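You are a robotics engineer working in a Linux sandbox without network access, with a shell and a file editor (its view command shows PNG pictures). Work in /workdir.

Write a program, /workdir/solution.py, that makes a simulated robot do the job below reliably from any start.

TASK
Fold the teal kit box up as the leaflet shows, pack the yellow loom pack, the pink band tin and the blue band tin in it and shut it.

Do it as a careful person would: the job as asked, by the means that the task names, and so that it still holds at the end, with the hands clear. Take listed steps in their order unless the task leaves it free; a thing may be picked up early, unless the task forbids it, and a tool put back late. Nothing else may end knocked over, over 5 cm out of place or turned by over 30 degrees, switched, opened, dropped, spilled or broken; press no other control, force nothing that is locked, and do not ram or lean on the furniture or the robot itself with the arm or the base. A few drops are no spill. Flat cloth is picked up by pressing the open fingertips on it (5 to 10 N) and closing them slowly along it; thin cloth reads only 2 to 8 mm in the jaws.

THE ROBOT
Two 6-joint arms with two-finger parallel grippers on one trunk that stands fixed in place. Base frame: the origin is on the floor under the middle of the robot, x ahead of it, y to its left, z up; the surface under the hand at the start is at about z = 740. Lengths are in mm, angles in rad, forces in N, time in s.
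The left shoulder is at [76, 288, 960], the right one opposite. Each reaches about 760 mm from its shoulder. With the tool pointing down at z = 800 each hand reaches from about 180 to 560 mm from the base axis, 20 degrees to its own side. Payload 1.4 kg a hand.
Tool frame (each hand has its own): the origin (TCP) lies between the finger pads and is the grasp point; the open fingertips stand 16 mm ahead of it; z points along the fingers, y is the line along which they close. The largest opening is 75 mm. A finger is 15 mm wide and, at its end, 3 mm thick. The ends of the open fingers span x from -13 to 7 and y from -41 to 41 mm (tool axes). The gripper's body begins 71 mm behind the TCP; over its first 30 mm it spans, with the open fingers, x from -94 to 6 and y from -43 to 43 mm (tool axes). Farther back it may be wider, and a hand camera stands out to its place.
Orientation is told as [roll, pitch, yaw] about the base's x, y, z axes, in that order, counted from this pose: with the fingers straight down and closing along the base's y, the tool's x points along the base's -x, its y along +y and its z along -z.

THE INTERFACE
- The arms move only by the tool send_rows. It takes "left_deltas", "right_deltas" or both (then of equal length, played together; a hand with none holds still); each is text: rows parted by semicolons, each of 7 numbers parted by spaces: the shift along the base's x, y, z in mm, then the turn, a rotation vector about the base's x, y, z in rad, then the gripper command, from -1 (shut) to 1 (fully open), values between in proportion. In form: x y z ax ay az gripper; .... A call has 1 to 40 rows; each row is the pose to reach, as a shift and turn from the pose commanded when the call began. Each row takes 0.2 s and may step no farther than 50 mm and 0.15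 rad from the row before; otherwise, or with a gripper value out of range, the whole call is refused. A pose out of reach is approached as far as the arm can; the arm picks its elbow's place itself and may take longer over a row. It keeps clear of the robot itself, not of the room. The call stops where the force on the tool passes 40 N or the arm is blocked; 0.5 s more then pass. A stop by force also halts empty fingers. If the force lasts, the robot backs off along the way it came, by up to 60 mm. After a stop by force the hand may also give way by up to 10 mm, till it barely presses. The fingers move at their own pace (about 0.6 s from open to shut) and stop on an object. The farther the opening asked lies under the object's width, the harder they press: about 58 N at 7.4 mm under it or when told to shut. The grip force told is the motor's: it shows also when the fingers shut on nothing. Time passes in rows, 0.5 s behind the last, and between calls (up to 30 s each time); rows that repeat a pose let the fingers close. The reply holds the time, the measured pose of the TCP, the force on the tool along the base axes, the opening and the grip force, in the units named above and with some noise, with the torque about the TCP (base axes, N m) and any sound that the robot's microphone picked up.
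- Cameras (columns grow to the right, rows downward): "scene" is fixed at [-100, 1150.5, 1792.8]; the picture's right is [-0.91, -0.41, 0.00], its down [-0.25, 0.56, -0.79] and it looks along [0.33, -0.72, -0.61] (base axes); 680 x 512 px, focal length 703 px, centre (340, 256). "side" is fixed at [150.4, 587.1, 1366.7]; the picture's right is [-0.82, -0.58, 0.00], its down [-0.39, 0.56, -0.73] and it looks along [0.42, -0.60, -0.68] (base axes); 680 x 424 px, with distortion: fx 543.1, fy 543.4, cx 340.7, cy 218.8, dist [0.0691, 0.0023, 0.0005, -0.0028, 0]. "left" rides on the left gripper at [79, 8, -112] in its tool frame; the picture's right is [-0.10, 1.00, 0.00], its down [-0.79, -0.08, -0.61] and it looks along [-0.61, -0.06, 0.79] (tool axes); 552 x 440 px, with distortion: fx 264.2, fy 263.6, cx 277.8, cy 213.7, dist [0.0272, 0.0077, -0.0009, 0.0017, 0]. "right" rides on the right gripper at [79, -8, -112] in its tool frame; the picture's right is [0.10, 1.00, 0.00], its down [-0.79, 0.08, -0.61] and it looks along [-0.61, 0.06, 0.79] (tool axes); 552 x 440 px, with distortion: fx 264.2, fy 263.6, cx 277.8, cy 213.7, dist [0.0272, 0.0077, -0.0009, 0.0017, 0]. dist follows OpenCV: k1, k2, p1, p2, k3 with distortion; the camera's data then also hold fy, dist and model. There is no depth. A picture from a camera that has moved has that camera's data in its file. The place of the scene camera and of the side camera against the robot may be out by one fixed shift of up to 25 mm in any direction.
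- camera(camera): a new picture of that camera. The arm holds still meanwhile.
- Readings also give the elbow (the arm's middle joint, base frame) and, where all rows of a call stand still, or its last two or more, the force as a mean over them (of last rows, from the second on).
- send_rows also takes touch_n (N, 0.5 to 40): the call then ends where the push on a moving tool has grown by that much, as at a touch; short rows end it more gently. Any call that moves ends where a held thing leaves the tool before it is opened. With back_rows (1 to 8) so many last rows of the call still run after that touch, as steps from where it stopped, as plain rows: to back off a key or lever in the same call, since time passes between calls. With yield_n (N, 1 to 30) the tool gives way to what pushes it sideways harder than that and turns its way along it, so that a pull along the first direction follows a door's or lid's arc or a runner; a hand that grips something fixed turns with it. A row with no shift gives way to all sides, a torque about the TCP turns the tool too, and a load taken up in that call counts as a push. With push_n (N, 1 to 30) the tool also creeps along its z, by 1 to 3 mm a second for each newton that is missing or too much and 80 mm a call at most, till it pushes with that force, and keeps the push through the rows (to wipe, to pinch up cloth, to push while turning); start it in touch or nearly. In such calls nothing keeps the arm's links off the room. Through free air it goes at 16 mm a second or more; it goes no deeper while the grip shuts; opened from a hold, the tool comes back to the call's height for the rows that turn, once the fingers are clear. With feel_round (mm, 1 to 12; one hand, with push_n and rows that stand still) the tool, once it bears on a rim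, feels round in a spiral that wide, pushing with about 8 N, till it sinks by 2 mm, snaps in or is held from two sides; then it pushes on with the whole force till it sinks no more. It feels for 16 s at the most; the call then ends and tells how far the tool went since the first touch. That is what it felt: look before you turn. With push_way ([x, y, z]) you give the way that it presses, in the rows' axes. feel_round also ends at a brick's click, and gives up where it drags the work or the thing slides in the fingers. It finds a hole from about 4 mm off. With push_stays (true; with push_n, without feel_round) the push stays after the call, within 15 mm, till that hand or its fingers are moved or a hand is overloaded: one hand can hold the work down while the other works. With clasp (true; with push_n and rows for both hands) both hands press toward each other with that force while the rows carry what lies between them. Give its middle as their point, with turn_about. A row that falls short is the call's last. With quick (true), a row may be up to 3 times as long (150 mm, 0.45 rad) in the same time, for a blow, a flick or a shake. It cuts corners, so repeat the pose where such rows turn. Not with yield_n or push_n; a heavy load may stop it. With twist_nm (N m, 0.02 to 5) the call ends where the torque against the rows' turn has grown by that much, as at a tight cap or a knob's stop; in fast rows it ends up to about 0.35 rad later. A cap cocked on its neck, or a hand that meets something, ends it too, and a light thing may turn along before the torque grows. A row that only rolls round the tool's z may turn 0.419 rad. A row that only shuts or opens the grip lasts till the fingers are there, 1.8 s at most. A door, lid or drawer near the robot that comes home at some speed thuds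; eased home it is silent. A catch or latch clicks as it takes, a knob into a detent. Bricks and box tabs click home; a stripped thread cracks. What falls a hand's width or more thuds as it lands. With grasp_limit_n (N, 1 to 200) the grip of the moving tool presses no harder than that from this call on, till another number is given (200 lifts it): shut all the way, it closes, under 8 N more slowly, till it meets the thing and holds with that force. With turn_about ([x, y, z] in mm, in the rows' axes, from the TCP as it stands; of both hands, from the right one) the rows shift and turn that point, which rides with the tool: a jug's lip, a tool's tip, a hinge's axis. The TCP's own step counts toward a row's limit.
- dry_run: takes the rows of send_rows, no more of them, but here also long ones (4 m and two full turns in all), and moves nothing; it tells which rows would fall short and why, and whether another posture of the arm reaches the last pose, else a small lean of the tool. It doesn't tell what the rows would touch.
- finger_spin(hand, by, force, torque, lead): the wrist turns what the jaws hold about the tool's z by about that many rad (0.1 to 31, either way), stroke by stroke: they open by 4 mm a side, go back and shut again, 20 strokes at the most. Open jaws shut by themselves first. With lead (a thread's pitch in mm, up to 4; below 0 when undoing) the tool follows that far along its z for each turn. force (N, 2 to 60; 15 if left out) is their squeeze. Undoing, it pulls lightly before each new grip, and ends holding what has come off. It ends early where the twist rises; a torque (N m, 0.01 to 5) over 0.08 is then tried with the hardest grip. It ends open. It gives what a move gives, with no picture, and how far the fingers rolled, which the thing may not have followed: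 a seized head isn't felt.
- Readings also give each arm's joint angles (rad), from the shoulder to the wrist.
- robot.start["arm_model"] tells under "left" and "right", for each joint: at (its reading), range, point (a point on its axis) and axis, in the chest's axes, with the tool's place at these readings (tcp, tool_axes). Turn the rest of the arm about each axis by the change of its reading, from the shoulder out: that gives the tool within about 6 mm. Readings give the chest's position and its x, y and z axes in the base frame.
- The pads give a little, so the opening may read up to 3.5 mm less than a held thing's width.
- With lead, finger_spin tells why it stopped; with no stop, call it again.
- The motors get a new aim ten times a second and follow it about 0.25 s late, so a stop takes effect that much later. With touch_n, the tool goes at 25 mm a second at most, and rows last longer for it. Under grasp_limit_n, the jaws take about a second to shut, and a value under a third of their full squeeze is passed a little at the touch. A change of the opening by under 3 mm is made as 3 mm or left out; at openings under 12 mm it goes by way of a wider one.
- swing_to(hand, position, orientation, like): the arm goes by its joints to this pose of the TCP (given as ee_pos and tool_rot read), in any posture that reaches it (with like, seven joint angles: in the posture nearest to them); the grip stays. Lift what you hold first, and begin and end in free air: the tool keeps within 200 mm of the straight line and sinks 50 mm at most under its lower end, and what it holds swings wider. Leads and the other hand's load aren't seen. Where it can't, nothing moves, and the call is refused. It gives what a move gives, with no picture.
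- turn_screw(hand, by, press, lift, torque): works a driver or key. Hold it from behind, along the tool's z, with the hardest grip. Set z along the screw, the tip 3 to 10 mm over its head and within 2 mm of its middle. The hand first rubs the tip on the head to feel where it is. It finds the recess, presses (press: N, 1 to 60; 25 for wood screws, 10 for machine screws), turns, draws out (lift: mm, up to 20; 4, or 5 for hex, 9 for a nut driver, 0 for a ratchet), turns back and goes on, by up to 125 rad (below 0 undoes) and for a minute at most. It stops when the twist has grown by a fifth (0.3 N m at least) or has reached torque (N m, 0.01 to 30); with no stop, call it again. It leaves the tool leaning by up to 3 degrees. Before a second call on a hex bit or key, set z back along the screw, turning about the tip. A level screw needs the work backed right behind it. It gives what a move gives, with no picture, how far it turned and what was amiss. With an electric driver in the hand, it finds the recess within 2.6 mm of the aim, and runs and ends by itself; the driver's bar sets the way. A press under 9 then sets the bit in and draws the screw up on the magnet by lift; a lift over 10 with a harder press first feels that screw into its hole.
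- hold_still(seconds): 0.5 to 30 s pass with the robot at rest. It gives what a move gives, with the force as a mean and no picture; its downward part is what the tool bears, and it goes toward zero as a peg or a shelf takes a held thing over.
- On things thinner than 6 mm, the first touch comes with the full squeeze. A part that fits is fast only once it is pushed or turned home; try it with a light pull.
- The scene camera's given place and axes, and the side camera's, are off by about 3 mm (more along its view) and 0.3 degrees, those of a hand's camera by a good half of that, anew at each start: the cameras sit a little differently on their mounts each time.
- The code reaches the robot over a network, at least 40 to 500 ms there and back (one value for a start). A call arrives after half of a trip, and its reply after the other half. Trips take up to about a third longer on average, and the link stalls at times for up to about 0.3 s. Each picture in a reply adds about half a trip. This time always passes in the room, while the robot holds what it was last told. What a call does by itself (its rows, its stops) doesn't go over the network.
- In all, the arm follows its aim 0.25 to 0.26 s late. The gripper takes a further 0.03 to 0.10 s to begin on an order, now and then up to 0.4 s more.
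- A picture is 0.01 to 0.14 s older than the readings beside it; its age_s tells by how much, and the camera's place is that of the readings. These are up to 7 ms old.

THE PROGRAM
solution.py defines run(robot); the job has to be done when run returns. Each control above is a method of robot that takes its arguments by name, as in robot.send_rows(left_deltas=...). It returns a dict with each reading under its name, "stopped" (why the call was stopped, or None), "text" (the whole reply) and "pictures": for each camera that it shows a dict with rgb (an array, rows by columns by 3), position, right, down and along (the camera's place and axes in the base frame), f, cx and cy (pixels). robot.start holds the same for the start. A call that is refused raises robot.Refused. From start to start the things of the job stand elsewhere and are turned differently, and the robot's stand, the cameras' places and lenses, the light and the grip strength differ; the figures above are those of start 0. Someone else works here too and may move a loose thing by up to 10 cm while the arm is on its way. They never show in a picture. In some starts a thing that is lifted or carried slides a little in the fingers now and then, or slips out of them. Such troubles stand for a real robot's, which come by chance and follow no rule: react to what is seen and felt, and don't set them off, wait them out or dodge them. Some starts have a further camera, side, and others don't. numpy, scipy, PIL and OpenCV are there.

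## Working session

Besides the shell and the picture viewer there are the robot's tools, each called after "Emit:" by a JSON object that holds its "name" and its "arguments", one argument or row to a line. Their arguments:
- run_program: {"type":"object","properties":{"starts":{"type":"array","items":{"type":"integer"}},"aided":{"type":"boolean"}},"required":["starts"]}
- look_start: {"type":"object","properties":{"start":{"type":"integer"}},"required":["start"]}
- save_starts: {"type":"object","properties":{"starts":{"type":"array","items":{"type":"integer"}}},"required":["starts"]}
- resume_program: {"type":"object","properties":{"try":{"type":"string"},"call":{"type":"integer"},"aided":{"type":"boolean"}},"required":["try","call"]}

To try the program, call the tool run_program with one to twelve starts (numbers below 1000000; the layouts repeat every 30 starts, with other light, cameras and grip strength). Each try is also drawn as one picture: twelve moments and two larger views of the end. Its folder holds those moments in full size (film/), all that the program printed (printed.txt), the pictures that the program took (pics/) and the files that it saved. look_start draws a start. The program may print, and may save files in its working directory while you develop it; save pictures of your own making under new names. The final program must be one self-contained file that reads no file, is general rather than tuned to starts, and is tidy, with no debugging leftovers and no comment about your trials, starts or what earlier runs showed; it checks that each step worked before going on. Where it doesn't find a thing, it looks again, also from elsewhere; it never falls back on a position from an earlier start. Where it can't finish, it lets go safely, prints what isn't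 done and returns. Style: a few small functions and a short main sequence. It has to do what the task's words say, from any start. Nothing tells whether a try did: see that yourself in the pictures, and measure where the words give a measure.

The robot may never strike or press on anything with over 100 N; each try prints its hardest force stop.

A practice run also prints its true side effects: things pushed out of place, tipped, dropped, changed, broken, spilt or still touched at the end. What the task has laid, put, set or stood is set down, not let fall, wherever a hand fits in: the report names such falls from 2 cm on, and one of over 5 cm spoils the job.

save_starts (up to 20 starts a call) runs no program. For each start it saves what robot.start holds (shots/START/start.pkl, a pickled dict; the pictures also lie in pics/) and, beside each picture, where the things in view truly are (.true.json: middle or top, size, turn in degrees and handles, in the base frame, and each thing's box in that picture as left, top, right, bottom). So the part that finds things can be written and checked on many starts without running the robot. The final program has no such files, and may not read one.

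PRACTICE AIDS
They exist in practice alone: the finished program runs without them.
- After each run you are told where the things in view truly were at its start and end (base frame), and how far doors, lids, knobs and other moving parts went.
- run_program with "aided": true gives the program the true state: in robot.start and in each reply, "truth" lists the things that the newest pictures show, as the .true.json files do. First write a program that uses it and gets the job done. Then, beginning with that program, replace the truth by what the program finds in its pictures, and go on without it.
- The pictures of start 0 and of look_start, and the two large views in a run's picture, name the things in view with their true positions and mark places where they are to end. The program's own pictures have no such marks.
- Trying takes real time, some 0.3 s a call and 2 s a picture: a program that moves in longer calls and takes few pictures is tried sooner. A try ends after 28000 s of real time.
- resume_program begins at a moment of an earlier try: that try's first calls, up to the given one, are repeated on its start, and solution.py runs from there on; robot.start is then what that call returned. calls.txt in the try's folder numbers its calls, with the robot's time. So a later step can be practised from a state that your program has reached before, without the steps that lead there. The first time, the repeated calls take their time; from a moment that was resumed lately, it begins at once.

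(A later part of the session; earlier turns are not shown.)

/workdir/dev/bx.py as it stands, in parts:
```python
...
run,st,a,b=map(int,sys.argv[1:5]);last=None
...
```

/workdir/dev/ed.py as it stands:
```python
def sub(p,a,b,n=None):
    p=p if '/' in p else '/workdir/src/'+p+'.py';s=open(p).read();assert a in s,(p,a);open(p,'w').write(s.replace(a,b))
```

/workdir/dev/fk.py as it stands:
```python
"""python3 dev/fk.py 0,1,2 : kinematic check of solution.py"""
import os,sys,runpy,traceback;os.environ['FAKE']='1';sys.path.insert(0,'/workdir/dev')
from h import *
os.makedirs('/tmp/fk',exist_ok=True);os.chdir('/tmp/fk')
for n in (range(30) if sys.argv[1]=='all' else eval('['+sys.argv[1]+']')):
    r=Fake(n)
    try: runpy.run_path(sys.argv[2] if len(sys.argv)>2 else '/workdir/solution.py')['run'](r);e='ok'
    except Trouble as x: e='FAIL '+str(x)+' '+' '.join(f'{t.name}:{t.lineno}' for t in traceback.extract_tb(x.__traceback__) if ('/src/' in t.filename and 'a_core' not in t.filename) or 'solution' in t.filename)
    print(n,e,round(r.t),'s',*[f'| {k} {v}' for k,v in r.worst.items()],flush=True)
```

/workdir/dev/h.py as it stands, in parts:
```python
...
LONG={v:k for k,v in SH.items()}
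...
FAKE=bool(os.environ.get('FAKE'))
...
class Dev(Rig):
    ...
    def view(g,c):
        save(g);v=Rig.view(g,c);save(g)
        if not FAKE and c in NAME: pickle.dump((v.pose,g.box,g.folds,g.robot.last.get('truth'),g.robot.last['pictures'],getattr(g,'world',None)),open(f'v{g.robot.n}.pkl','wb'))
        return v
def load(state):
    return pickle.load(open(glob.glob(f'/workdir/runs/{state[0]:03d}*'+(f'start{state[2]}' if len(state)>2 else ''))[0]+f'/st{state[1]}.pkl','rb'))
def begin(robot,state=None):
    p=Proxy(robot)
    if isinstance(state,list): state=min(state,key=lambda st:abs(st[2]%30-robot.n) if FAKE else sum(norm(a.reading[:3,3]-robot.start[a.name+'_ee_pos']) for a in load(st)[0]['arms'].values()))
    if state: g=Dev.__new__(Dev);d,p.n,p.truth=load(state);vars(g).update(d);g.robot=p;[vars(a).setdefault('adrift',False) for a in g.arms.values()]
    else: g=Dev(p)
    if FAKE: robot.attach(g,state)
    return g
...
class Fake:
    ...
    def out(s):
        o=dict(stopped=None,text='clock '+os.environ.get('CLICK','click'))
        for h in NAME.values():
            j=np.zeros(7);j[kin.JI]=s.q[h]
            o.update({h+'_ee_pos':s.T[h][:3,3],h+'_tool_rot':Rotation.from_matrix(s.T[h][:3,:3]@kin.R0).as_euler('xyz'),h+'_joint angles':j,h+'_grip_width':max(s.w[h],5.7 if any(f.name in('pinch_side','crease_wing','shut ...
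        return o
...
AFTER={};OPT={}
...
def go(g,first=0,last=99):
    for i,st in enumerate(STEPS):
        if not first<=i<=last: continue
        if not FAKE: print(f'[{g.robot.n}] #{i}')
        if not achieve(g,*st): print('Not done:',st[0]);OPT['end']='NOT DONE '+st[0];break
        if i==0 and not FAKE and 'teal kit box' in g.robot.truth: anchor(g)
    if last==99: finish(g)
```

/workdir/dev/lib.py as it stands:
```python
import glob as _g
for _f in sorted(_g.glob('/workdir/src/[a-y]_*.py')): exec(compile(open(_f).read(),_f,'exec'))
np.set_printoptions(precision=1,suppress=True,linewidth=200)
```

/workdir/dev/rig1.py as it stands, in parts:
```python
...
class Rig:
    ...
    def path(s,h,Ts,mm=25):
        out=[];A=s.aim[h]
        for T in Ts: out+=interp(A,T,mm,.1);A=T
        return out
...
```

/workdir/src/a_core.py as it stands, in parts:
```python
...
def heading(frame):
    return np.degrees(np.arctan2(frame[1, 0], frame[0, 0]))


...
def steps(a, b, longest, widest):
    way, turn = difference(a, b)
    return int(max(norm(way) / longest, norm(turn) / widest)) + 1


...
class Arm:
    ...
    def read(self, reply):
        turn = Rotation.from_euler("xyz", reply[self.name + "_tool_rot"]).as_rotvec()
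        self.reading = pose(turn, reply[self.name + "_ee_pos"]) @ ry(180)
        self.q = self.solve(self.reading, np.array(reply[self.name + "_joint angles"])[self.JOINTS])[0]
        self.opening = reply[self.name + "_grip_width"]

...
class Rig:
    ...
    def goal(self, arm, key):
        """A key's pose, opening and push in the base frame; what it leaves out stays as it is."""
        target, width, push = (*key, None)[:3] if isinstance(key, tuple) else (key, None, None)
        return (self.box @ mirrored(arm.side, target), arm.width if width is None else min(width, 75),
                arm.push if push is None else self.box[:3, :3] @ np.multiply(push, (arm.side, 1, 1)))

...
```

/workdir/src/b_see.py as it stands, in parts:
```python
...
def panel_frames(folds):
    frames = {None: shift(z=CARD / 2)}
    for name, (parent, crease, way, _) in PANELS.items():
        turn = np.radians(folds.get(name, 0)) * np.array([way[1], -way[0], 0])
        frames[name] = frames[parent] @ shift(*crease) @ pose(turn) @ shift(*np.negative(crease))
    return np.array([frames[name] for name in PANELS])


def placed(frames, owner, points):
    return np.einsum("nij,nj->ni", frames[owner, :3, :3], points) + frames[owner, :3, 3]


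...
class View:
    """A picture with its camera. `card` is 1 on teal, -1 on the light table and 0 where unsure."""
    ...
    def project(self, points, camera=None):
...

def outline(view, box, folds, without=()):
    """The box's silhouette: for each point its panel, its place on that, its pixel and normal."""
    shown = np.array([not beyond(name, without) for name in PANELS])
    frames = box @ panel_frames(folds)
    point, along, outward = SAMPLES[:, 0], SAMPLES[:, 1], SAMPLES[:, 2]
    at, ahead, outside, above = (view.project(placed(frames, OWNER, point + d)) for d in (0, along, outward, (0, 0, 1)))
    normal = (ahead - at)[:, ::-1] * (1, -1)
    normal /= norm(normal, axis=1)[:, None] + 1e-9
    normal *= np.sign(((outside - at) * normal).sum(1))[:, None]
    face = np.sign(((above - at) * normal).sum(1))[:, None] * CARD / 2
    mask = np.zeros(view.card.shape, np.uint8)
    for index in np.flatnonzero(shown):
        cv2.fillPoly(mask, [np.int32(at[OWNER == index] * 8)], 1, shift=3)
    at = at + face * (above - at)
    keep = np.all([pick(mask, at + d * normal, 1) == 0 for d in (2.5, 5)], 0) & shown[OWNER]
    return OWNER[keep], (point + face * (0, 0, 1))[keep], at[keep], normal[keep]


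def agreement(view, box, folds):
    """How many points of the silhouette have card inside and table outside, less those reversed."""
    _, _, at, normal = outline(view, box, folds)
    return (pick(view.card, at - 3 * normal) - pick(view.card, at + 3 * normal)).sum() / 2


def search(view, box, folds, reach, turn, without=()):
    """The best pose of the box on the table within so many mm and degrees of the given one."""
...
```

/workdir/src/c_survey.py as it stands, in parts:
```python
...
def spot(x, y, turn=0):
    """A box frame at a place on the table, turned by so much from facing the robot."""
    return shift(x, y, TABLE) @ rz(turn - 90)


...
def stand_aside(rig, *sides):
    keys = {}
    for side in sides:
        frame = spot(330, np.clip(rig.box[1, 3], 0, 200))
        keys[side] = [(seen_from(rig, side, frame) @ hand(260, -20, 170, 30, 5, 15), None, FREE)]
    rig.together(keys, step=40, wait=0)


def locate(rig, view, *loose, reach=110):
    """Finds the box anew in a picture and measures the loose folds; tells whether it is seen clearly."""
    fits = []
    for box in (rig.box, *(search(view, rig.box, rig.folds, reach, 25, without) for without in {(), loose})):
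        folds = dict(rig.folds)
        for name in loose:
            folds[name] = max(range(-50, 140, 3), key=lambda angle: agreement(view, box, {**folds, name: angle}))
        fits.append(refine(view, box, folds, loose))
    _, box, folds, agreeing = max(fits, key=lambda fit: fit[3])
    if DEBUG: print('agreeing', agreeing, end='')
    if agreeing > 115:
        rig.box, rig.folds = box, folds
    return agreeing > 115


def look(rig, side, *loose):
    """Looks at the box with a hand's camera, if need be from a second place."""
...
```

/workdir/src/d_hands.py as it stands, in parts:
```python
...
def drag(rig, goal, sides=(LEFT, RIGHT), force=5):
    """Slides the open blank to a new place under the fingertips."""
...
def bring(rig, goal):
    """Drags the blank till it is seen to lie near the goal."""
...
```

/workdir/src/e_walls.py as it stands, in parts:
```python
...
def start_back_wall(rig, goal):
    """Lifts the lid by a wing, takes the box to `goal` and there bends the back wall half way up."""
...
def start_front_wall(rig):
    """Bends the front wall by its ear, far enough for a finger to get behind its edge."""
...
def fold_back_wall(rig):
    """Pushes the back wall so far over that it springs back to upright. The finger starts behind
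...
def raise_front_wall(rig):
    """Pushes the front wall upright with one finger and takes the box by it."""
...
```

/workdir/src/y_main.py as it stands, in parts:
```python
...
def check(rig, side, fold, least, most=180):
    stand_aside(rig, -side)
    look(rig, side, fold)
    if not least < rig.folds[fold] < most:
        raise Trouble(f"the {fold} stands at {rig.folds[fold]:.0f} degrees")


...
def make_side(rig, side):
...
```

```bash
cd /workdir && python3 - <<'E'
import sys;sys.path.insert(0,'dev')
from ed import sub
sub('b_see','''def outline(view, box, folds, without=()):''','''def filled(view, pixels, panels):
    """A mask of these panels, from the pixels of all rims."""
    mask = np.zeros(view.card.shape, np.uint8)
    for index in panels:
        cv2.fillPoly(mask, [np.int32(pixels[OWNER == index] * 8)], 1, shift=3)
    return mask


def cover(view, box, folds):
    """How much more card than table the picture shows where the box would be."""
    pixels = view.project(placed(box @ panel_frames(folds), OWNER, SAMPLES[:, 0]))
    return (view.card * filled(view, pixels, range(len(PANELS)))).sum()


def outline(view, box, folds, without=()):''')
sub('b_see','''    mask = np.zeros(view.card.shape, np.uint8)
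    for index in np.flatnonzero(shown):
        cv2.fillPoly(mask, [np.int32(at[OWNER == index] * 8)], 1, shift=3)
    at = at +''','''    mask = filled(view, at, np.flatnonzero(shown))
    at = at +''')
sub('c_survey','key=lambda angle: agreement(view, box, {**folds, name: angle})','key=lambda angle: cover(view, box, {**folds, name: angle})')
E
grep -h -o "agreeing [0-9]* {'[a-z]*': -\?[0-9]*}" runs/1[0-3]*/log.txt | awk '{print $3}' | sort | uniq -c; grep -h "{'[lr]be'\|{'[lr]ow'" runs/1[0-3]*/log.txt | cut -c1-170 | head -50
```

```text
     38 {'bw':
     18 {'fw':
     75 {'l':
     15 {'lbe':
     17 {'rbe':
     20 {'row':
agreeing 282 -1 {'low': 48} [354] box [-0.  0.  1.] 0 tilt 1 bw=73 fw=90 liw=57 llw=52 lwt=30 rbe=-24 rfe=89 riw=84 row=90 rwt=95
agreeing 291 -1 {'low': 49} [390] box [-1. -0.  0.] -1 tilt 0 bw=88 fw=90 liw=74 llw=40 rbe=-36 rfe=89 riw=84 row=89 rwt=95
agreeing 265 -1 {'low': 41} [426] box [-1.  0.  0.] 0 tilt 0 bw=88 fw=89 l=-3 liw=78 llw=40 rbe=-36 rfe=89 riw=84 row=89 rwt=95
agreeing 176 {'rbe': 48} [234] box [1. 0. 0.] 1 tilt 0 bw=91 fw=92 lbe=-34 lfe=25 llw=38
agreeing 253 {'lbe': 137} [295] box [1. 1. 0.] 0 tilt 0 bw=88 fw=90 l=-7 llw=53 rbe=89 rfe=89 riw=89 row=89 rwt=90
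agreeing 171 {'rbe': 138} [256] box [ 1. -3.  0.] -1 tilt 0 bw=81 fw=89 lbe=-25 lfe=35 llw=36
agreeing 252 {'lbe': 76} [317] box [0. 1. 0.] 0 tilt 0 bw=88 fw=90 l=-3 llw=64 rbe=89 rfe=89 riw=85 row=90 rwt=94
agreeing 191 {'rbe': 137} [249] box [-1. -0.  0.] -1 tilt 0 bw=80 fw=88 lbe=-27 lfe=33 llw=37
agreeing 253 {'lbe': 79} [310] box [-0.  1.  0.] -1 tilt 0 bw=88 fw=90 l=-7 llw=54 rbe=89 rfe=89 riw=85 row=90 rwt=94
agreeing 173 {'rbe': 98} [230] box [ 1. -1.  0.] -1 tilt 0 bw=81 fw=88 lbe=-32 lfe=30 llw=36
agreeing 250 {'lbe': 82} [291] box [ 1. -1.  0.] 0 tilt 0 bw=88 fw=89 l=-7 llw=54 rbe=89 rfe=89 riw=86 row=89 rwt=93
agreeing 174 {'rbe': 79} [236] box [ 0. -1.  0.] -1 tilt 0 bw=81 fw=88 lbe=-31 lfe=31 llw=35
agreeing 249 {'lbe': 79} [297] box [ 1. -1.  0.] -1 tilt 0 bw=88 fw=90 l=-5 llw=52 rbe=89 rfe=89 riw=87 row=89 rwt=92
agreeing 154 {'rbe': 139} [243] box [ 1. -1.  0.] 0 tilt 0 bw=82 fw=88 lbe=-33 lfe=34 llw=13
agreeing 241 {'lbe': 79} [304] box [-1.  1.  0.] 1 tilt 0 bw=89 fw=90 l=-3 llw=13 rbe=89 rfe=89 riw=84 row=90 rwt=95
agreeing 153 {'rbe': -2} [258] box [ 1. -1.  0.] 0 tilt 0 bw=94 fw=89 lbe=-36 lfe=30 llw=29 rlw=16
agreeing 98 {'row': 45} [289] box [ 9. -2.  0.] 0 tilt 0 bw=82 fw=89 lbe=-36 lfe=30 llw=30 rlw=17
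agreeing 105 {'row': 45} [292] box [ 9. -2.  0.] 0 tilt 0 bw=82 fw=89 lbe=-36 lfe=30 llw=30 rfe=74 rlw=17
agreeing 79 {'row': 45} [301] box [ 9. -2.  0.] 0 tilt 0 bw=82 fw=89 lbe=-36 lfe=30 llw=30 rlw=17
agreeing 107 {'row': 45} [304] box [ 9. -2.  0.] 0 tilt 0 bw=82 fw=89 lbe=-36 lfe=30 llw=30 rfe=74 rlw=17
agreeing 98 {'row': 45} [313] box [ 9. -2.  0.] 0 tilt 0 bw=82 fw=89 lbe=-36 lfe=30 llw=30 rlw=17
agreeing 105 {'row': 45} [316] box [ 9. -2.  0.] 0 tilt 0 bw=82 fw=89 lbe=-36 lfe=30 llw=30 rfe=74 rlw=17
agreeing 173 {'rbe': 138} [251] box [ 0. -1.  0.] 0 tilt 0 bw=82 fw=88 lbe=-32 lfe=28 llw=37
agreeing 254 {'lbe': 76} [312] box [0. 1. 0.] 0 tilt 0 bw=88 fw=90 l=-6 llw=53 rbe=89 rfe=89 riw=87 row=89 rwt=93
agreeing 198 {'rbe': 82} [251] box [1. 0. 0.] 0 tilt 0 bw=82 fw=86 lbe=-21 lfe=34 llw=38
agreeing 263 {'lbe': 142} [316] box [-0. -0.  0.] 0 tilt 0 bw=88 fw=90 l=-4 llw=63 rbe=89 rfe=89 riw=87 row=89 rwt=92
agreeing 177 {'rbe': 79} [241] box [ 2. -0.  0.] 0 tilt 0 bw=79 fw=89 lbe=-16 lfe=34 llw=41
agreeing 266 {'lbe': 142} [306] box [0. 0. 0.] 0 tilt 0 bw=88 fw=90 l=-3 llw=64 rbe=89 rfe=89 riw=89 row=89 rwt=90
agreeing 163 {'rbe': 82} [236] box [-0. -3.  0.] 0 tilt 0 bw=76 fw=88 lbe=-18 lfe=34 llw=41
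agreeing 249 {'lbe': 143} [301] box [ 1. -0.  0.] 0 tilt 0 bw=88 fw=90 l=-3 llw=64 rbe=89 rfe=89 riw=91 row=89 rwt=88
agreeing 170 {'rbe': 79} [269] box [-0. -2.  0.] 0 tilt 0 bw=76 fw=88 lbe=-18 lfe=36 llw=41
agreeing 255 {'lbe': 143} [334] box [-1. -1.  0.] 0 tilt 0 bw=88 fw=90 l=-6 llw=53 rbe=89 rfe=89 riw=90 row=89 rwt=90
agreeing 192 {'rbe': 79} [238] box [ 0. -1.  0.] 0 tilt 0 bw=78 fw=88 lbe=-23 lfe=35 llw=38
agreeing 267 {'lbe': 130} [303] box [ 1. -1.  0.] 0 tilt 0 bw=88 fw=89 l=-6 llw=56 rbe=89 rfe=89 riw=84 row=90 rwt=95
agreeing 183 {'rbe': 139} [256] box [ 0. -3.  0.] -1 tilt 0 bw=78 fw=89 lbe=-20 lfe=34 llw=38
agreeing 255 {'lbe': 143} [321] box [ 0. -0.  0.] 0 tilt 0 bw=88 fw=90 l=-6 llw=51 rbe=89 rfe=89 riw=87 row=89 rwt=92
agreeing 171 {'rbe': 82} [282] box [ 1. -1.  0.] 1 tilt 0 bw=82 fw=88 lbe=-17 lfe=35 llw=40
agreeing 134 {'row': 89} [314] box [ 1. -1.  0.] 0 tilt 0 bw=85 fw=89 lbe=-17 lfe=35 llw=40
agreeing 254 {'lbe': 143} [383] box [ 0. -0.  0.] 0 tilt 0 bw=88 fw=90 l=-3 llw=64 rbe=89 rfe=89 riw=84 row=90 rwt=95
agreeing 232 {'row': 0} [272] box [2. 0. 0.] -1 tilt 0 bw=90 fw=21 lbe=-16 lfe=35 llw=40
agreeing 213 {'row': 0} [301] box [2. 0. 0.] -1 tilt 0 bw=89 fw=21 lbe=-16 lfe=35 llw=40
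agreeing 199 {'row': 0} [330] box [0. 1. 0.] 0 tilt 0 bw=89 fw=21 lbe=-16 lfe=35 llw=40
agreeing 174 {'rbe': 85} [232] box [ 1. -1.  0.] 0 tilt 0 bw=80 fw=88 lbe=-17 lfe=34 llw=39
agreeing 139 {'row': 73} [290] box [-6.  1.  0.] 0 tilt 0 bw=89 fw=50 l=3 lbe=-14 lfe=34 llw=39
agreeing 178 {'row': 80} [325] box [-3.  1.  0.] 0 tilt 0 bw=88 l=3 lbe=-14 lfe=35 llw=39 rfe=91
agreeing 78 {'row': 80} [360] box [-50.  14.   0.] -20 tilt 0 bw=73 fw=43 lfe=35 llw=39 rfe=85 riw=59
agreeing 49 {'row': 80} [363] box [-50.  14.   0.] -20 tilt 0 bw=73 fw=43 lbe=-14 lfe=35 llw=39
agreeing 184 {'rbe': 138} [258] box [-1. -1.  0.] 0 tilt 0 bw=79 fw=88 lbe=-19 lfe=34 llw=39
agreeing 254 {'lbe': 76} [323] box [0. 0. 0.] 0 tilt 0 bw=88 fw=90 l=-3 llw=65 rbe=89 rfe=89 riw=85 row=90 rwt=94
agreeing 142 {'row': 53} [274] box [ 0. -2.  0.] -2 tilt 0 bw=83 fw=88 lbe=-14 lfe=34 llw=39 rfe=89 riw=66
```

```bash
cd /workdir && cat > /tmp/ev_fold2.py <<'E'
import os,sys,re;os.environ['FAKE']='';sys.path.insert(0,'/workdir/dev')
from h import *
import lib
part=int(sys.argv[1]);cases=[]
for lg in sorted(glob.glob('/workdir/runs/*/log.txt')):
    if int(lg.split('/')[3][:3])<102: continue
    for m in re.finditer(r"agreeing (\d+) \{'([lr]be|[lr]ow)': (-?\d+)\} \[(\d+)\]",open(lg).read()):
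        f=lg[:-7]+f'v{m[4]}.pkl'
        if os.path.exists(f): cases.append((f,m[2],int(m[3]),int(m[1])))
class G: pass
for f,k,meas,ag in cases[part::2]:
    P,box,folds,truth,pics,world=pickle.load(open(f,'rb'));v=View(list(pics.values())[0]);v.pose=P
    g=G();g.box=box;g.folds=dict(folds)
    ok=[c.cell_contents for c in lib.locate.__closure__ if callable(c.cell_contents)][0](g,v,LONG[k])
    print(f[14:],k,meas,ag,'->',round(g.folds.get(LONG[k],0)) if ok else None,end=' | ')
E
(OMP_NUM_THREADS=1 timeout 560 python3 /tmp/ev_fold2.py 0 & OMP_NUM_THREADS=1 timeout 560 python3 /tmp/ev_fold2.py 1; wait)
```

```text
113_start31/v295.pkl lbe 137 253 -> 76 | 113_start32/v317.pkl lbe 76 252 -> 76 | 113_start33/v310.pkl lbe 79 253 -> 76 | 113_start37/v291.pkl lbe 82 250 -> 76 | 113_start38/v297.pkl lbe 79 249 -> 73 | 113_start39/v304.pkl lbe 79 241 -> 76 | 113_start40/v289.pkl row 45 98 -> None | 113_start40/v301.pkl row 45 79 -> None | 113_start40/v313.pkl row 45 98 -> None | 113_start42/v251.pkl rbe 138 173 -> 79 | 127_start34/v251.pkl rbe 82 198 -> 82 | 127_start43/v241.pkl rbe 79 177 -> 79 | 127_start45/v236.pkl rbe 82 163 -> 82 | 127_start46/v269.pkl rbe 79 170 -> 79 | 127_start47/v238.pkl rbe 79 192 -> 79 | 127_start48/v256.pkl rbe 139 183 -> 79 | 127_start49/v282.pkl rbe 82 171 -> 82 | 127_start49/v383.pkl lbe 143 254 -> 76 | 127_start51/v301.pkl row 0 213 -> 0 | 127_start54/v232.pkl rbe 85 174 -> 85 | 127_start54/v325.pkl row 80 178 -> 80 | 127_start54/v363.pkl row 80 49 -> None | 127_start55/v323.pkl lbe 76 254 -> 76 | 131_start54/v283.pkl row 53 138 -> 53 | 131_start54/v369.pkl row 47 172 -> 47 | 132_start54/v322.pkl row 44 165 -> 44 | 113_start31/v234.pkl rbe 48 176 -> 48 | 113_start32/v256.pkl rbe 138 171 -> 79 | 113_start33/v249.pkl rbe 137 191 -> 82 | 113_start37/v230.pkl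 rbe 98 173 -> 79 | 113_start38/v236.pkl rbe 79 174 -> 79 | 113_start39/v243.pkl rbe 139 154 -> 79 | 113_start40/v258.pkl rbe -2 153 -> -2 | 113_start40/v292.pkl row 45 105 -> None | 113_start40/v304.pkl row 45 107 -> None | 113_start40/v316.pkl row 45 105 -> None | 113_start42/v312.pkl lbe 76 254 -> 76 | 127_start34/v316.pkl lbe 142 263 -> 76 | 127_start43/v306.pkl lbe 142 266 -> 76 | 127_start45/v301.pkl lbe 143 249 -> 76 | 127_start46/v334.pkl lbe 143 255 -> 76 | 127_start47/v303.pkl lbe 130 267 -> 69 | 127_start48/v321.pkl lbe 143 255 -> 76 | 127_start49/v314.pkl row 89 134 -> 89 | 127_start51/v272.pkl row 0 232 -> 0 | 127_start51/v330.pkl row 0 199 -> 0 | 127_start54/v290.pkl row 73 139 -> 73 | 127_start54/v360.pkl row 80 78 -> None | 127_start55/v258.pkl rbe 138 184 -> 79 | 130_start54/v274.pkl row 53 142 -> 53 | 131_start54/v326.pkl row 52 159 -> 52 | 131_start54/v412.pkl row 52 189 -> 52 | 
```

```bash
cd /workdir && cut -c1-210 runs/127_start51/log.txt | head -40; cat dev/bx.py | head -20; for s in 34 43 45 46 47 48 49 51 54 55; do python3 - $s <<'E'
import sys,glob,pickle,re
sys.path.insert(0,'/workdir/dev')
from h import *
s=sys.argv[1];L=open(f'/workdir/runs/127_start{s}/log.txt').read();out=[]
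for k in (2,3,4,5):
    n=int(re.search(rf'\[(\d+)\] #{k}\n',L)[1]);b=pickle.load(open(f'/workdir/runs/127_start{s}/st{n}.pkl','rb'))[0]['box'];out.append(f'#{k} {b[0,3]:.0f},{b[1,3]:.0f},{heading(b)+90:.0f}')
print(s,*out,'edge',round(pickle.load(open(f'/workdir/runs/127_start{s}/st{n}.pkl','rb'))[0]['goods_edge']))
E
done
```

```text
[0] #0
calibrated -1 9 2.2
calibrated 1 9 1.6
agreeing 339 {} [63] box [-2. -1.  0.] 0 tilt 0 
still [1.6 1.1 0. ]
[63] #1
yell 0.79 pink 0.66 blue 0.61 [68] #2
agreeing 332 {} [79] box [ 0. -0.  0.] 0 tilt 0 
agreeing 333 {} [90] box [1. 0. 0.] -1 tilt 0 
agreeing 278 {'bw': 34} [141] box [-0. -0.  0.] 0 tilt 0 bw=33 llw=47
[141] #3
agreeing 186 {'fw': 24} [184] box [8. 2. 0.] -1 tilt 0 bw=24 fw=21 lfe=46 llw=38
[184] #4
agreeing 202 {'bw': 78} [207] box [1. 1. 0.] -1 tilt 0 bw=79 fw=21 lfe=46 llw=47
Trying to stand the back wall up: the back stands at 78 degrees
   at stand_back_wall:36 check:9
agreeing 204 {'bw': 78} [218] box [3. 1. 0.] -1 tilt 0 bw=79 fw=21 lfe=46 llw=47
agreeing 240 {'bw': 91} [251] box [1. 1. 0.] -1 tilt 0 bw=90 fw=21 lbe=-16 lfe=35 llw=40
[251] #5
Trying to fold and lock the right side: the left hand cannot reach far enough
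   at make_side:41 raise_front_wall:121
agreeing 232 {'row': 0} [272] box [2. 0. 0.] -1 tilt 0 bw=90 fw=21 lbe=-16 lfe=35 llw=40
Trying to fold and lock the right side: the left hand cannot reach far enough
   at make_side:41 raise_front_wall:121
agreeing 213 {'row': 0} [301] box [2. 0. 0.] -1 tilt 0 bw=89 fw=21 lbe=-16 lfe=35 llw=40
Trying to fold and lock the right side: the left hand cannot reach far enough
   at make_side:41 raise_front_wall:121
agreeing 199 {'row': 0} [330] box [0. 1. 0.] 0 tilt 0 bw=89 fw=21 lbe=-16 lfe=35 llw=40
Trying to fold and lock the right side: the left hand cannot reach far enough
   at make_side:41 raise_front_wall:121
Not done: fold and lock the right side
"""python3 dev/bx.py run start from to : the estimated and true box pose whenever it changes"""
import os,sys;os.environ['FAKE']='1';sys.path.insert(0,'/workdir/dev')
from h import *
run,st,a,b=map(int,sys.argv[1:5]);last=None
for n in range(a,b+1):
    try: d,_,tr=load((run,n,st))
    except FileNotFoundError: continue
    B=d['box'];t=tr['teal kit box'];k=(*B[:2,3].round(1),round(heading(B)+90,1),*t['centre'][:2],t['yaw']+90)
    if k!=last: print(n,'est',*k[:3],'true',*k[3:])
    last=k
34 #2 397,130,27 #3 378,132,7 #4 378,136,7 #5 377,134,7 edge -137
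43 #2 267,150,-16 #3 380,109,5 #4 379,111,5 #5 379,110,5 edge -165
45 #2 309,37,-16 #3 378,74,6 #4 378,78,6 #5 377,77,6 edge -239
46 #2 337,74,34 #3 377,77,6 #4 379,81,5 #5 378,80,6 edge -225
47 #2 343,104,16 #3 378,77,4 #4 378,81,4 #5 376,79,4 edge -248
48 #2 316,116,-17 #3 376,81,4 #4 376,84,4 #5 376,83,4 edge -236
49 #2 331,23,-25 #3 376,75,7 #4 377,77,7 #5 376,76,7 edge -294
51 #2 343,280,-11 #3 378,228,11 #4 374,236,11 #5 359,232,18 edge -44
54 #2 397,150,16 #3 380,150,8 #4 377,156,9 #5 377,150,9 edge -121
55 #2 401,170,-33 #3 379,79,4 #4 377,85,4 #5 377,81,4 edge -208
```

```bash
cd /workdir && cat > /tmp/scan.py <<'E'
import os,sys,traceback;os.environ['FAKE']='1';sys.path.insert(0,'/workdir/dev')
from h import *
import lib
lib.locate=lambda *a,**k:True
lib.Rig.view=lambda *a:None
Dev.view=lambda *a:None
os.chdir('/tmp/fk')
def trial(x,y,yaw,fn,folds):
    r=Fake(21);g=begin(r);g.box=spot(x,y,yaw);g.folds=dict(folds);g.goods_edge=y-275
    try: stand_aside(g,LEFT,RIGHT);lib.look(g,LEFT);fn(g);e=''
    except Trouble as t: e='X'+[f'{t.name[:7]}{t.lineno}' for t in traceback.extract_tb(t.__traceback__) if '/src/' in t.filename and 'a_core' not in t.filename][-1]
    w=' '.join(r.worst.values());m=[min([int(v) for v in re.findall(k+r'(-?\d+)',w)],default=99) for k in ('arms','beam')]
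    return e or ('.' if m[0]>15 and m[1]>15 else f'a{m[0]}b{m[1]}')
if __name__=='__main__':
    y=float(sys.argv[1]);nom=3+(y-60)*.04+1.5
    for name,fn,folds in (('front',lib.start_front_wall,{'back':35}),('back',lib.fold_back_wall,{'back':35,'front':20}),('side',lambda g:lib.make_side(g,RIGHT),{'back':90,'front':20})):
        print(name,y)
        for dx in (-20,-10,0,15):
            print('  dx',dx,*[f'{trial(378+dx,y+dy,nom+da,fn,folds):12s}' for dy,da in ((0,-6),(0,0),(0,6),(15,-6),(15,6))],flush=True)
E
(OMP_NUM_THREADS=1 timeout 570 python3 /tmp/scan.py 240 > /tmp/s1.txt 2>&1 & OMP_NUM_THREADS=1 timeout 570 python3 /tmp/scan.py 80 > /tmp/s2.txt 2>&1; wait); cat /tmp/s1.txt /tmp/s2.txt; python3 - <<'E'
import sys;sys.path.insert(0,'/workdir/dev')
import util
print([(n,round(max(t['centre'][1] for k,t in util.truth(n).items() if k.endswith(('tin','pack')) and not k.startswith('goal'))+275)) for n in range(30)])
E
```

```text
front 240.0
  dx -20 .            a99b13       a99b7        .            a99b7       
  dx -10 .            .            .            .            .           
  dx 0 .            .            .            .            .           
  dx 15 .            .            .            .            .           
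back 240.0
  dx -20 .            .            .            .            .           
  dx -10 .            .            .            .            .           
  dx 0 .            .            .            .            .           
  dx 15 .            .            .            .            .           
side 240.0
  dx -20 Xraise_f121  a99b9        Xraise_f121  Xraise_f121  Xraise_f121 
  dx -10 Xraise_s69   .            Xraise_f121  Xraise_f121  Xfold_ba14  
  dx 0 Xraise_s69   .            Xfold_ba14   Xraise_f121  Xlook43     
  dx 15 .            .            Xfold_ba14   Xlook43      Xlook43     
front 80.0
  dx -20 .            .            a99b14       .            a99b14      
  dx -10 .            .            .            .            .           
  dx 0 .            .            .            .            .           
  dx 15 .            .            .            .            .           
back 80.0
  dx -20 .            .            .            .            .           
  dx -10 .            .            .            .            .           
  dx 0 .            .            .            .            .           
  dx 15 .            .            .            .            .           
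side 80.0
  dx -20 .            .            a99b9        .            a99b9       
  dx -10 .            .            .            .            .           
  dx 0 .            .            .            .            .           
  dx 15 .            .            .            .            .           
[(0, 145), (1, 85), (2, 44), (3, 15), (4, 138), (5, 155), (6, 127), (7, 109), (8, 55), (9, 94), (10, 106), (11, 190), (12, 94), (13, 109), (14, 185), (15, 37), (16, 53), (17, 35), (18, 39), (19, -20), (20, 105), (21, 235), (22, 94), (23, 84), (24, 161), (25, 69), (26, 184), (27, 187), (28, 37), (29, -16)]
```

```bash
cd /workdir && cat > /tmp/scan2.py <<'E'
import sys;sys.path.insert(0,'/tmp')
from scan import *
for y in eval(sys.argv[1]):
    print('y',y,'yaw 0,3,6,9,12,15')
    for x in (365,375,385,395,405):
        print('  x',x,*[f'{trial(x,y,a,lambda g:lib.make_side(g,RIGHT),{"back":90,"front":20}):12s}' for a in (0,3,6,9,12,15)],flush=True)
E
(OMP_NUM_THREADS=1 timeout 570 python3 /tmp/scan2.py 235,190 > /tmp/s1.txt 2>&1 & OMP_NUM_THREADS=1 timeout 570 python3 /tmp/scan2.py 220,150 > /tmp/s2.txt 2>&1; wait); cat /tmp/s1.txt /tmp/s2.txt; python3 - <<'E'
import sys;sys.path.insert(0,'/workdir/dev')
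import util
for n in (21,11,14,26,27):
    print(n,[(k[:8],t['centre'][:2],t['yaw']) for k,t in util.truth(n).items() if k.endswith(('tin','pack','board','box')) and not k.startswith('goal')])
E
```

```text
y 235 yaw 0,3,6,9,12,15
  x 365 Xraise_f121  Xraise_f121  Xraise_s69   .            a99b14       a99b10      
  x 375 Xraise_f121  Xraise_s69   .            .            .            .           
  x 385 Xraise_f121  Xraise_s69   .            .            .            Xfold_ba14  
  x 395 Xraise_s69   Xraise_s69   .            .            .            Xfold_ba14  
  x 405 Xraise_s69   Xraise_s69   .            .            Xfold_ba14   Xfold_ba14  
y 190 yaw 0,3,6,9,12,15
  x 365 .            .            .            .            Xraise_f121  Xraise_f121 
  x 375 .            .            .            .            .            Xraise_f121 
  x 385 .            .            .            .            .            .           
  x 395 .            .            .            .            .            .           
  x 405 .            .            .            .            .            .           
y 220 yaw 0,3,6,9,12,15
  x 365 Xraise_f121  Xraise_s69   .            .            a99b14       Xraise_f121 
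  x 375 Xraise_s69   .            .            .            .            .           
  x 385 Xraise_s69   .            .            .            .            .           
  x 395 Xraise_s69   .            .            .            .            Xfold_ba14  
  x 405 Xraise_s69   .            .            .            .            Xfold_ba14  
y 150 yaw 0,3,6,9,12,15
  x 365 .            .            .            Xraise_f121  Xraise_f121  Xraise_f121 
  x 375 .            .            .            .            .            .           
  x 385 .            .            .            .            .            .           
  x 395 .            .            .            .            .            .           
  x 405 .            .            .            .            .            .           
21 [('teal kit', [343.0, 281.0], -101.0), ('yellow l', [436.0, -40.0], -41.0), ('pink ban', [338.0, -153.0], -41.0), ('blue ban', [387.0, -96.0], -41.0)]
11 [('teal kit', [436.0, 145.0], -78.0), ('yellow l', [426.0, -85.0], 16.0), ('pink ban', [467.0, -229.0], 16.0), ('blue ban', [447.0, -157.0], 16.0), ('party go', [447.0, -157.0], 16.0)]
14 [('teal kit', [350.0, 238.0], -121.0), ('yellow l', [446.0, -214.0], -146.0), ('pink ban', [362.0, -90.0], -146.0), ('blue ban', [404.0, -152.0], -146.0)]
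26 [('teal kit', [309.0, 174.0], -113.0), ('yellow l', [350.0, -91.0], 12.0), ('pink ban', [383.0, -238.0], 12.0), ('blue ban', [366.0, -165.0], 12.0), ('party go', [366.0, -165.0], 12.0)]
27 [('teal kit', [404.0, 126.0], -92.0), ('yellow l', [371.0, -232.0], 163.0), ('pink ban', [414.0, -88.0], 163.0), ('blue ban', [393.0, -160.0], 163.0), ('party go', [393.0, -160.0], 163.0)]
```

```bash
cd /workdir && python3 - <<'E'
import sys;sys.path.insert(0,'dev')
from ed import sub
sub('y_main','''def check(rig, side, fold, least, most=180):
    stand_aside(rig, -side)
    look(rig, side, fold)
''','''def check(rig, side, fold, least, most=180, also=()):
    """Measures a fold, and others that may have moved with it."""
    stand_aside(rig, -side)
    look(rig, side, fold, *also)
''')
sub('y_main','''        home = np.clip(rig.goods_edge + 275, 80, 240)
        bring(rig, spot(max(min(x - 8, 325), x - 85), np.clip(y + 20, 0, max(home, 180)), 9))
        start_back_wall(rig, spot(max(385, x - 31), home, 3 + (home - 60) * 0.04))
''','''        clear = np.clip(rig.goods_edge + 275, 80, 240)
        rig.station = spot(max(385, x - 31), clear, 3 + (clear - 60) * 0.04)
        bring(rig, spot(max(min(x - 8, 325), x - 85), np.clip(y + 20, 0, max(clear, 180)), 9))
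        start_back_wall(rig, rig.station)
''')
sub('y_main','''        start_front_wall(rig)
    check(rig, LEFT, "front", 13)
''','''        bring(rig, rig.station, 25)
        start_front_wall(rig)
    check(rig, LEFT, "front", 13, also=["back"])
''')
sub('y_main','''        fold_back_wall(rig)
    check''','''        bring(rig, rig.station, 25)
        fold_back_wall(rig)
    check''')
sub('y_main','''    if side == RIGHT and not rig.holder:
        raise_front_wall(rig)
''','''    if side == RIGHT and not rig.holder:
        if rig.folds.get(("back ear", RIGHT), 0) < 30:
            bring(rig, rig.station, 15)
        raise_front_wall(rig)
''')
sub('y_main','''bend_front_wall, (), ("front",)),''','''bend_front_wall, (), ("front", "back")),''')
sub('d_hands','''def bring(rig, goal):
    """Drags the blank till it is seen to lie near the goal."""
    for _ in range(3):
        if steps(rig.box, goal, 20, 0.1) == 1:''','''def bring(rig, goal, near=20):
    """Drags the blank till it is seen to lie near the goal."""
    for _ in range(3):
        if steps(rig.box, goal, near, near / 200) == 1:''')
sub('a_core','''    """The robot, and what is known of the job: the box's pose and folds, the hand that holds it,
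    the sounds heard, the places of the goods and which of them the right hand carries."""''','''    """The robot, and what is known of the job: the box's pose and folds, the station where it is folded,
    the hand that holds it, the sounds heard, the places of the goods and which of them the right hand carries."""''')
sub('a_core','''        self.box, self.folds = np.eye(4), {}
''','''        self.box, self.folds, self.station = np.eye(4), {}, None
''')
E
cat > solution.py <<'E'
import sys;sys.path.insert(0,'/workdir/dev')
from h import *
AFTER.update(raise_side='',pinch_side='scene',lock_side='scene',drag='scene')
lib.DEBUG=not FAKE
@main
def run(robot):
    g=begin(robot,(127,251,51))
    g.station=spot(385,231,9.84)
    go(g,5,6)
E
HIT=1 python3 dev/fk.py 51; HIT=2 python3 dev/fk.py 51 | tr '|' '\n' | grep drag
```

```text
51 ok 195 s | drag:43l l/llw/base:-2 l/llw/palm:-15 r/rlw/base:-0 r/rlw/palm:-4 | drag:44l l/llw/base:-2 l/llw/palm:-16 r/rlw/base:0 r/rlw/palm:-7 l/llw/motor:4 | drag:50l l/llw/base:-11 l/llw/palm:-16 l/llw/motor:-1 r/rlw/base:-5 r/rlw/palm:-12 l/l/palm:-12 l/l/base:-11 l/tf/palm:3 | lift_off:30l l/l/palm:0 l/llw/base:-3 l/llw/palm:-16 r/rlw/base:2 r/rlw/palm:-5 wrist59 | fold_back_ear:17r r/rfe/base:3 r/rfe/palm:3 | fold_back_ear:21r r/l/base:-4 r/rlw/base:-4 r/l/palm:3 r/rlw/palm:4 | fold_back_ear:22r r/fw/base:4 r/rfe/base:3 | fold_back_ear:17l l/lfe/base:-5 l/llw/base:-9 l/llw/palm:-3 l/lfe/palm:2 | fold_back_ear:21l l/l/base:-3 l/lfe/palm:2 l/llw/base:-10 l/llw/palm:-11 | fold_back_ear:22l l/lfe/base:1 l/lfe/palm:3 l/llw/base:-7 l/llw/palm:-2 l/fw/base:4 | fold_front_ear:36l l/llw/palm:2 | raise_side:74l l/llw/base2:1 | pinch_side:89l l/llw/base2:-1 l/llw/base:-9 | pinch_side:92l l/llw/base:-9 | pinch_side:99l wrist40 l/llw/base:-2 | pinch_side:102l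 wrist40 l/llw/base:-8 | lock_side:115l wrist65 l/tf/base:1 | lock_side:116l wrist59
 drag:43l l/llw/base:-2 l/llw/f1:2 l/llw/palm:-15 r/rlw/base:-0 r/rlw/palm:-4 
 drag:44l l/llw/f1:2 l/llw/base:-2 l/llw/palm:-16 r/rlw/base:0 r/rlw/palm:-7 l/low/f1:-1 l/low/f-1:-1 r/row/f1:-0 r/row/f-1:-1 l/llw/motor:4 
 drag:50l l/llw/f1:-5 l/llw/base:-11 l/llw/palm:-16 l/llw/motor:-1 l/low/f1:-1 l/low/f-1:-1 r/rlw/base:-5 r/rlw/palm:-12 r/row/f1:-1 r/row/f-1:-1 l/l/palm:-12 l/l/base:-11 l/llw/f-1:-9 l/tf/palm:3 l/lbe/f1:0 
```

```bash
cd /workdir && cat > /tmp/scan3.py <<'E'
import sys;sys.path.insert(0,'/tmp')
import os;os.environ['HIT']='1'
from scan import *
def trial(x,y,yaw,goal):
    r=Fake(21);g=begin(r);g.box=spot(x,y,yaw);g.folds={'back':90,'front':20,('wing',LEFT):38,('front ear',LEFT):38,('back ear',LEFT):-20,('back ear',RIGHT):-20}
    try: stand_aside(g,LEFT,RIGHT);lib.look(g,LEFT);r.worst={};lib.drag(g,goal);lib.look(g,LEFT);e=''
    except Trouble as t: e='X'+[f'{t.name[:7]}{t.lineno}' for t in traceback.extract_tb(t.__traceback__) if '/src/' in t.filename and 'a_core' not in t.filename][-1]
    print(x,y,yaw,e,*[f'| {k} {v}' for k,v in r.worst.items() if not k.startswith('drag:5') or 'beam' in v or 'arms' in v])
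for x,y,yaw,gy in ((359,232,18,231),(400,250,2,235),(360,80,14,80),(400,70,-6,80),(365,150,0,150),(410,150,15,150)):
    trial(x,y,yaw,spot(385,gy,3+(gy-60)*.04))
E
python3 - <<'E'
import sys;sys.path.insert(0,'dev')
from ed import sub
sub('d_hands','''    """Slides the open blank to a new place under the fingertips."""
    starts, ends, far = {}, {}, np.clip((rig.box[0, 3] - 290) / 100, 0, 1)
''','''    """Slides the open blank to a new place under the fingertips; they keep in front of a lid that stands."""
    starts, ends = {}, {}
    far = 1.5 if rig.folds.get("back", 0) > 60 else np.clip((rig.box[0, 3] - 290) / 100, 0, 1)
''')
E
python3 /tmp/scan3.py; grep -n "rig.together" src/d_hands.py | head
```

```text
359 232 18 
400 250 2 
360 80 14 
400 70 -6 
365 150 0 
410 150 15 
30:    rig.together({side: [(rig.aim(side), None, FREE), shift(z=12) @ rig.aim(side),
44:    rig.together({side: [(back(at, 70), 0, FREE), shift(z=12) @ at] for side, at in starts.items()}, step=30, wait=0)
45:    rig.together({side: [at, (at, None, (0, 0, -1.5)), (at, None, (0, 0, -force))] for side, at in starts.items()}, step=5)
51:    rig.together(keys, step=12)
122:    rig.together(keys, wait=2)
```

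Emit:
{"name": "run_program", "arguments": {
  "starts": []
}}

```text
refused: 1 to 12 whole numbers below 1000000
```

Emit:
{"name": "resume_program", "arguments": {
  "try": "127_start51",
  "call": 251,
  "aided": true
}}

```text
start 51: the program ran to its end; ended at 539 s after 155 calls; force stops 1, the hardest at 40 N; side effects: kit box front is still touched; picture: runs/135_start51/film.png
truly, at the start (base frame, mm): teal kit box middle [343.0, 282.0, 741.0], turned -101.0 degrees; yellow loom pack middle [436.0, -39.0, 758.0], turned -41.0 degrees; teal kit box inside top [347.0, 281.0, 742.0], turned -101.0 degrees; pink band tin middle [338.0, -153.0, 757.0], turned -41.0 degrees; blue band tin middle [387.0, -96.0, 757.0], turned -41.0 degrees; teal kit box right outer wall middle [322.0, 173.0, 741.0], turned to -0.0 degrees (shut 90.0, open 0.0); teal kit box right front ear middle [250.0, 193.0, 741.0], turned to -0.0 degrees (shut 90.0, open 0.0); teal kit box right wall top middle [316.0, 146.0, 741.0], turned to -0.0 degrees (shut 90.0, open 0.0); teal kit box front wall middle [269.0, 296.0, 741.0], turned to 0.0 degrees (shut 90.0, open 0.0); teal kit box right back ear middle [396.0, 164.0, 741.0], turned to 0.0 degrees (shut 90.0, open 0.0); teal kit box back wall middle [418.0, 267.0, 741.0], turned to -0.0 degrees (shut 90.0, open 0.0); teal kit box right inner wall middle [311.0, 120.0, 741.0], turned to -0.0 degrees (shut 90.0, open 0.0); teal kit box right lid wing middle [474.0, 158.0, 741.0], turned to 0.0 degrees (shut 90.0, open 0.0); teal kit box left outer wall middle [365.0, 390.0, 741.0], turned to -0.0 degrees (shut 90.0, open 0.0); teal kit box lid middle [491.0, 252.0, 741.0], turned to -0.0 degrees (shut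 90.0, open 0.0); teal kit box left front ear middle [291.0, 399.0, 741.0], turned to -0.0 degrees (shut 90.0, open 0.0)
truly, at the end (base frame, mm): teal kit box middle [397.0, 235.0, 741.0], turned -79.0 degrees; yellow loom pack middle [436.0, -39.0, 758.0], turned -41.0 degrees; teal kit box inside top [401.0, 236.0, 742.0], turned -79.0 degrees; pink band tin middle [338.0, -153.0, 757.0], turned -41.0 degrees; blue band tin middle [387.0, -96.0, 757.0], turned -41.0 degrees; teal kit box left front ear middle [339.0, 327.0, 765.0], turned to 35.2 degrees (shut 90.0, open 0.0); teal kit box front wall middle [346.0, 225.0, 766.0], turned to 88.4 degrees (shut 90.0, open 0.0); teal kit box left outer wall middle [375.0, 344.0, 741.0], turned to 0.9 degrees (shut 90.0, open 0.0); teal kit box left wall top middle [370.0, 371.0, 742.0], turned to 1.0 degrees (shut 90.0, open 0.0); teal kit box left back ear middle [434.0, 349.0, 763.0], turned to -12.8 degrees (shut 90.0, open 0.0); teal kit box left lid wing middle [431.0, 335.0, 843.0], turned to 39.8 degrees (shut 90.0, open 0.0); teal kit box back wall middle [450.0, 245.0, 766.0], turned to 82.2 degrees (shut 90.0, open 0.0); teal kit box left inner wall middle [365.0, 397.0, 743.0], turned to 0.8 degrees (shut 90.0, open 0.0); teal kit box right inner wall middle [416.0, 139.0, 800.0], turned to 47.2 degrees (shut 90.0, open 0.0); teal kit box lid middle [460.0, 247.0, 840.0], turned to -0.3 degrees (shut 90.0, open 0.0); teal kit box right front ear middle [384.0, 147.0, 765.0], turned to 89.4 degrees (shut 90.0, open 0.0)
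truly, parts that move: teal kit box right outer wall turns from 90 (shut) to 0 (open) degrees: -0 at the start, -0.2 to 91.1 on the way, 50.8 at the end; teal kit box right front ear turns from 90 (shut) to 0 (open) degrees: -0 at the start, -0 to 172 on the way, 89.4 at the end; teal kit box right wall top turns from 90 (shut) to 0 (open) degrees: -0 at the start, -0.5 to 79.5 on the way, 43.5 at the end; teal kit box front wall turns from 90 (shut) to 0 (open) degrees: 0 at the start, 0 to 92 on the way, 88.4 at the end; teal kit box right back ear turns from 90 (shut) to 0 (open) degrees: 0 at the start, -33.7 to 169.3 on the way, 89.2 at the end; teal kit box back wall turns from 90 (shut) to 0 (open) degrees: -0 at the start, -0 to 155.7 on the way, 82.2 at the end; teal kit box right inner wall turns from 90 (shut) to 0 (open) degrees: -0 at the start, -0 to 83.9 on the way, 47.2 at the end; teal kit box right lid wing turns from 90 (shut) to 0 (open) degrees: 0 at the start, -12.7 to 0.1 on the way, 0 at the end
NOT DONE fold and lock the right side
Trying to fold and lock the right side: stopped in row 3 (right hand): the force on the tool passed its limit at 40 N (the readings are from after the
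at make_side:47 raise_front_wall:124 clamp:89
Trying to fold and lock the right side: a side wall did not roll over
at make_side:61 pinch_side:94
Trying to fold and lock the right side: the right hand cannot reach far enough
at make_side:58 push_back_wall:43
Trying to fold and lock the right side: the right hand cannot reach far enough
at make_side:58 push_back_wall:43
```

```bash
cd /workdir && cut -c1-260 runs/135_start51/log.txt | head -40; cat dev/tr.py | head -30
```

```text
[251] #5
[251] > drag
[260] box [3. 1. 0.] 1 tilt 0 lbe=-16 lfe=35 llw=40
agreeing 208 {} [263] box [1. 1. 0.] -1 tilt 0 fw=21 lfe=35 llw=40 rbe=-16
   ! 275 stopped in row 3 (right hand): the force on the tool passed its limit at 40 N (the readings are from after the stop); the commanded pose is now the measured one
Trying to fold and lock the right side: stopped in row 3 (right hand): the force on the tool passed its limit at 40 N (the readings are from after the stop); the commanded pose is now the measured one
   at make_side:47 raise_front_wall:124 clamp:89
agreeing 185 {'row': 1} [291] box [-0.  1.  0.] 0 tilt 0 bw=86 fw=46 lbe=-16 lfe=35 llw=40
[299] > drag
[308] box [3. 1. 0.] 1 tilt 0 lbe=-16 lfe=35 llw=40
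agreeing 156 {} [311] box [1. 1. 0.] -1 tilt 0 fw=44 lfe=35 llw=40 rbe=-16
agreeing 189 {} [333] box [-0.  1.  0.] 0 tilt 0 bw=86 fw=89 lbe=-16 lfe=35 llw=40
agreeing 157 {'rbe': 85} [346] box [2. 2. 0.] 0 tilt 0 bw=81 fw=89 lbe=-16 lfe=35 llw=40
[352] > raise_side 1
[364] > pinch_side 1
Trying to fold and lock the right side: a side wall did not roll over
   at make_side:61 pinch_side:94
agreeing 201 {'row': 45} [379] box [5. 1. 0.] -1 tilt 0 bw=82 fw=88 lbe=-13 lfe=35 llw=40 rfe=89 riw=47
agreeing 191 {} [388] box [5. 1. 0.] -1 tilt 0 bw=82 fw=88 lbe=-13 lfe=35 llw=40 rfe=89 riw=47
Trying to fold and lock the right side: the right hand cannot reach far enough
   at make_side:58 push_back_wall:43
agreeing 196 {'row': 45} [397] box [4. 1. 0.] -1 tilt 0 bw=82 fw=88 lbe=-13 lfe=35 llw=40 rfe=89 riw=47
agreeing 195 {} [406] box [5. 1. 0.] -1 tilt 0 bw=82 fw=88 lbe=-13 lfe=35 llw=40 rfe=89 riw=47
Trying to fold and lock the right side: the right hand cannot reach far enough
   at make_side:58 push_back_wall:43
Not done: fold and lock the right side
"""python3 dev/tr.py run start from to : aims and tips in the box frame"""
import os,sys;os.environ['FAKE']='1';sys.path.insert(0,'/workdir/dev')
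from h import *
run,st,a,b=map(int,sys.argv[1:5]);last={}
for n in range(a,b+1):
    try: d,_,tr=load((run,n,st))
    except FileNotFoundError: continue
    g=Dev.__new__(Dev);vars(g).update(d)
    for s in NAME:
        k=g.arms[s].command.tobytes()
        if last.get(s)!=k: print(n,NAME[s][0],'aim',g.aim(s)[:3,3],'at',g.tip(s)[:3,3],'F',felt(g,s),'w',g.arms[s].opening)
        last[s]=k
```

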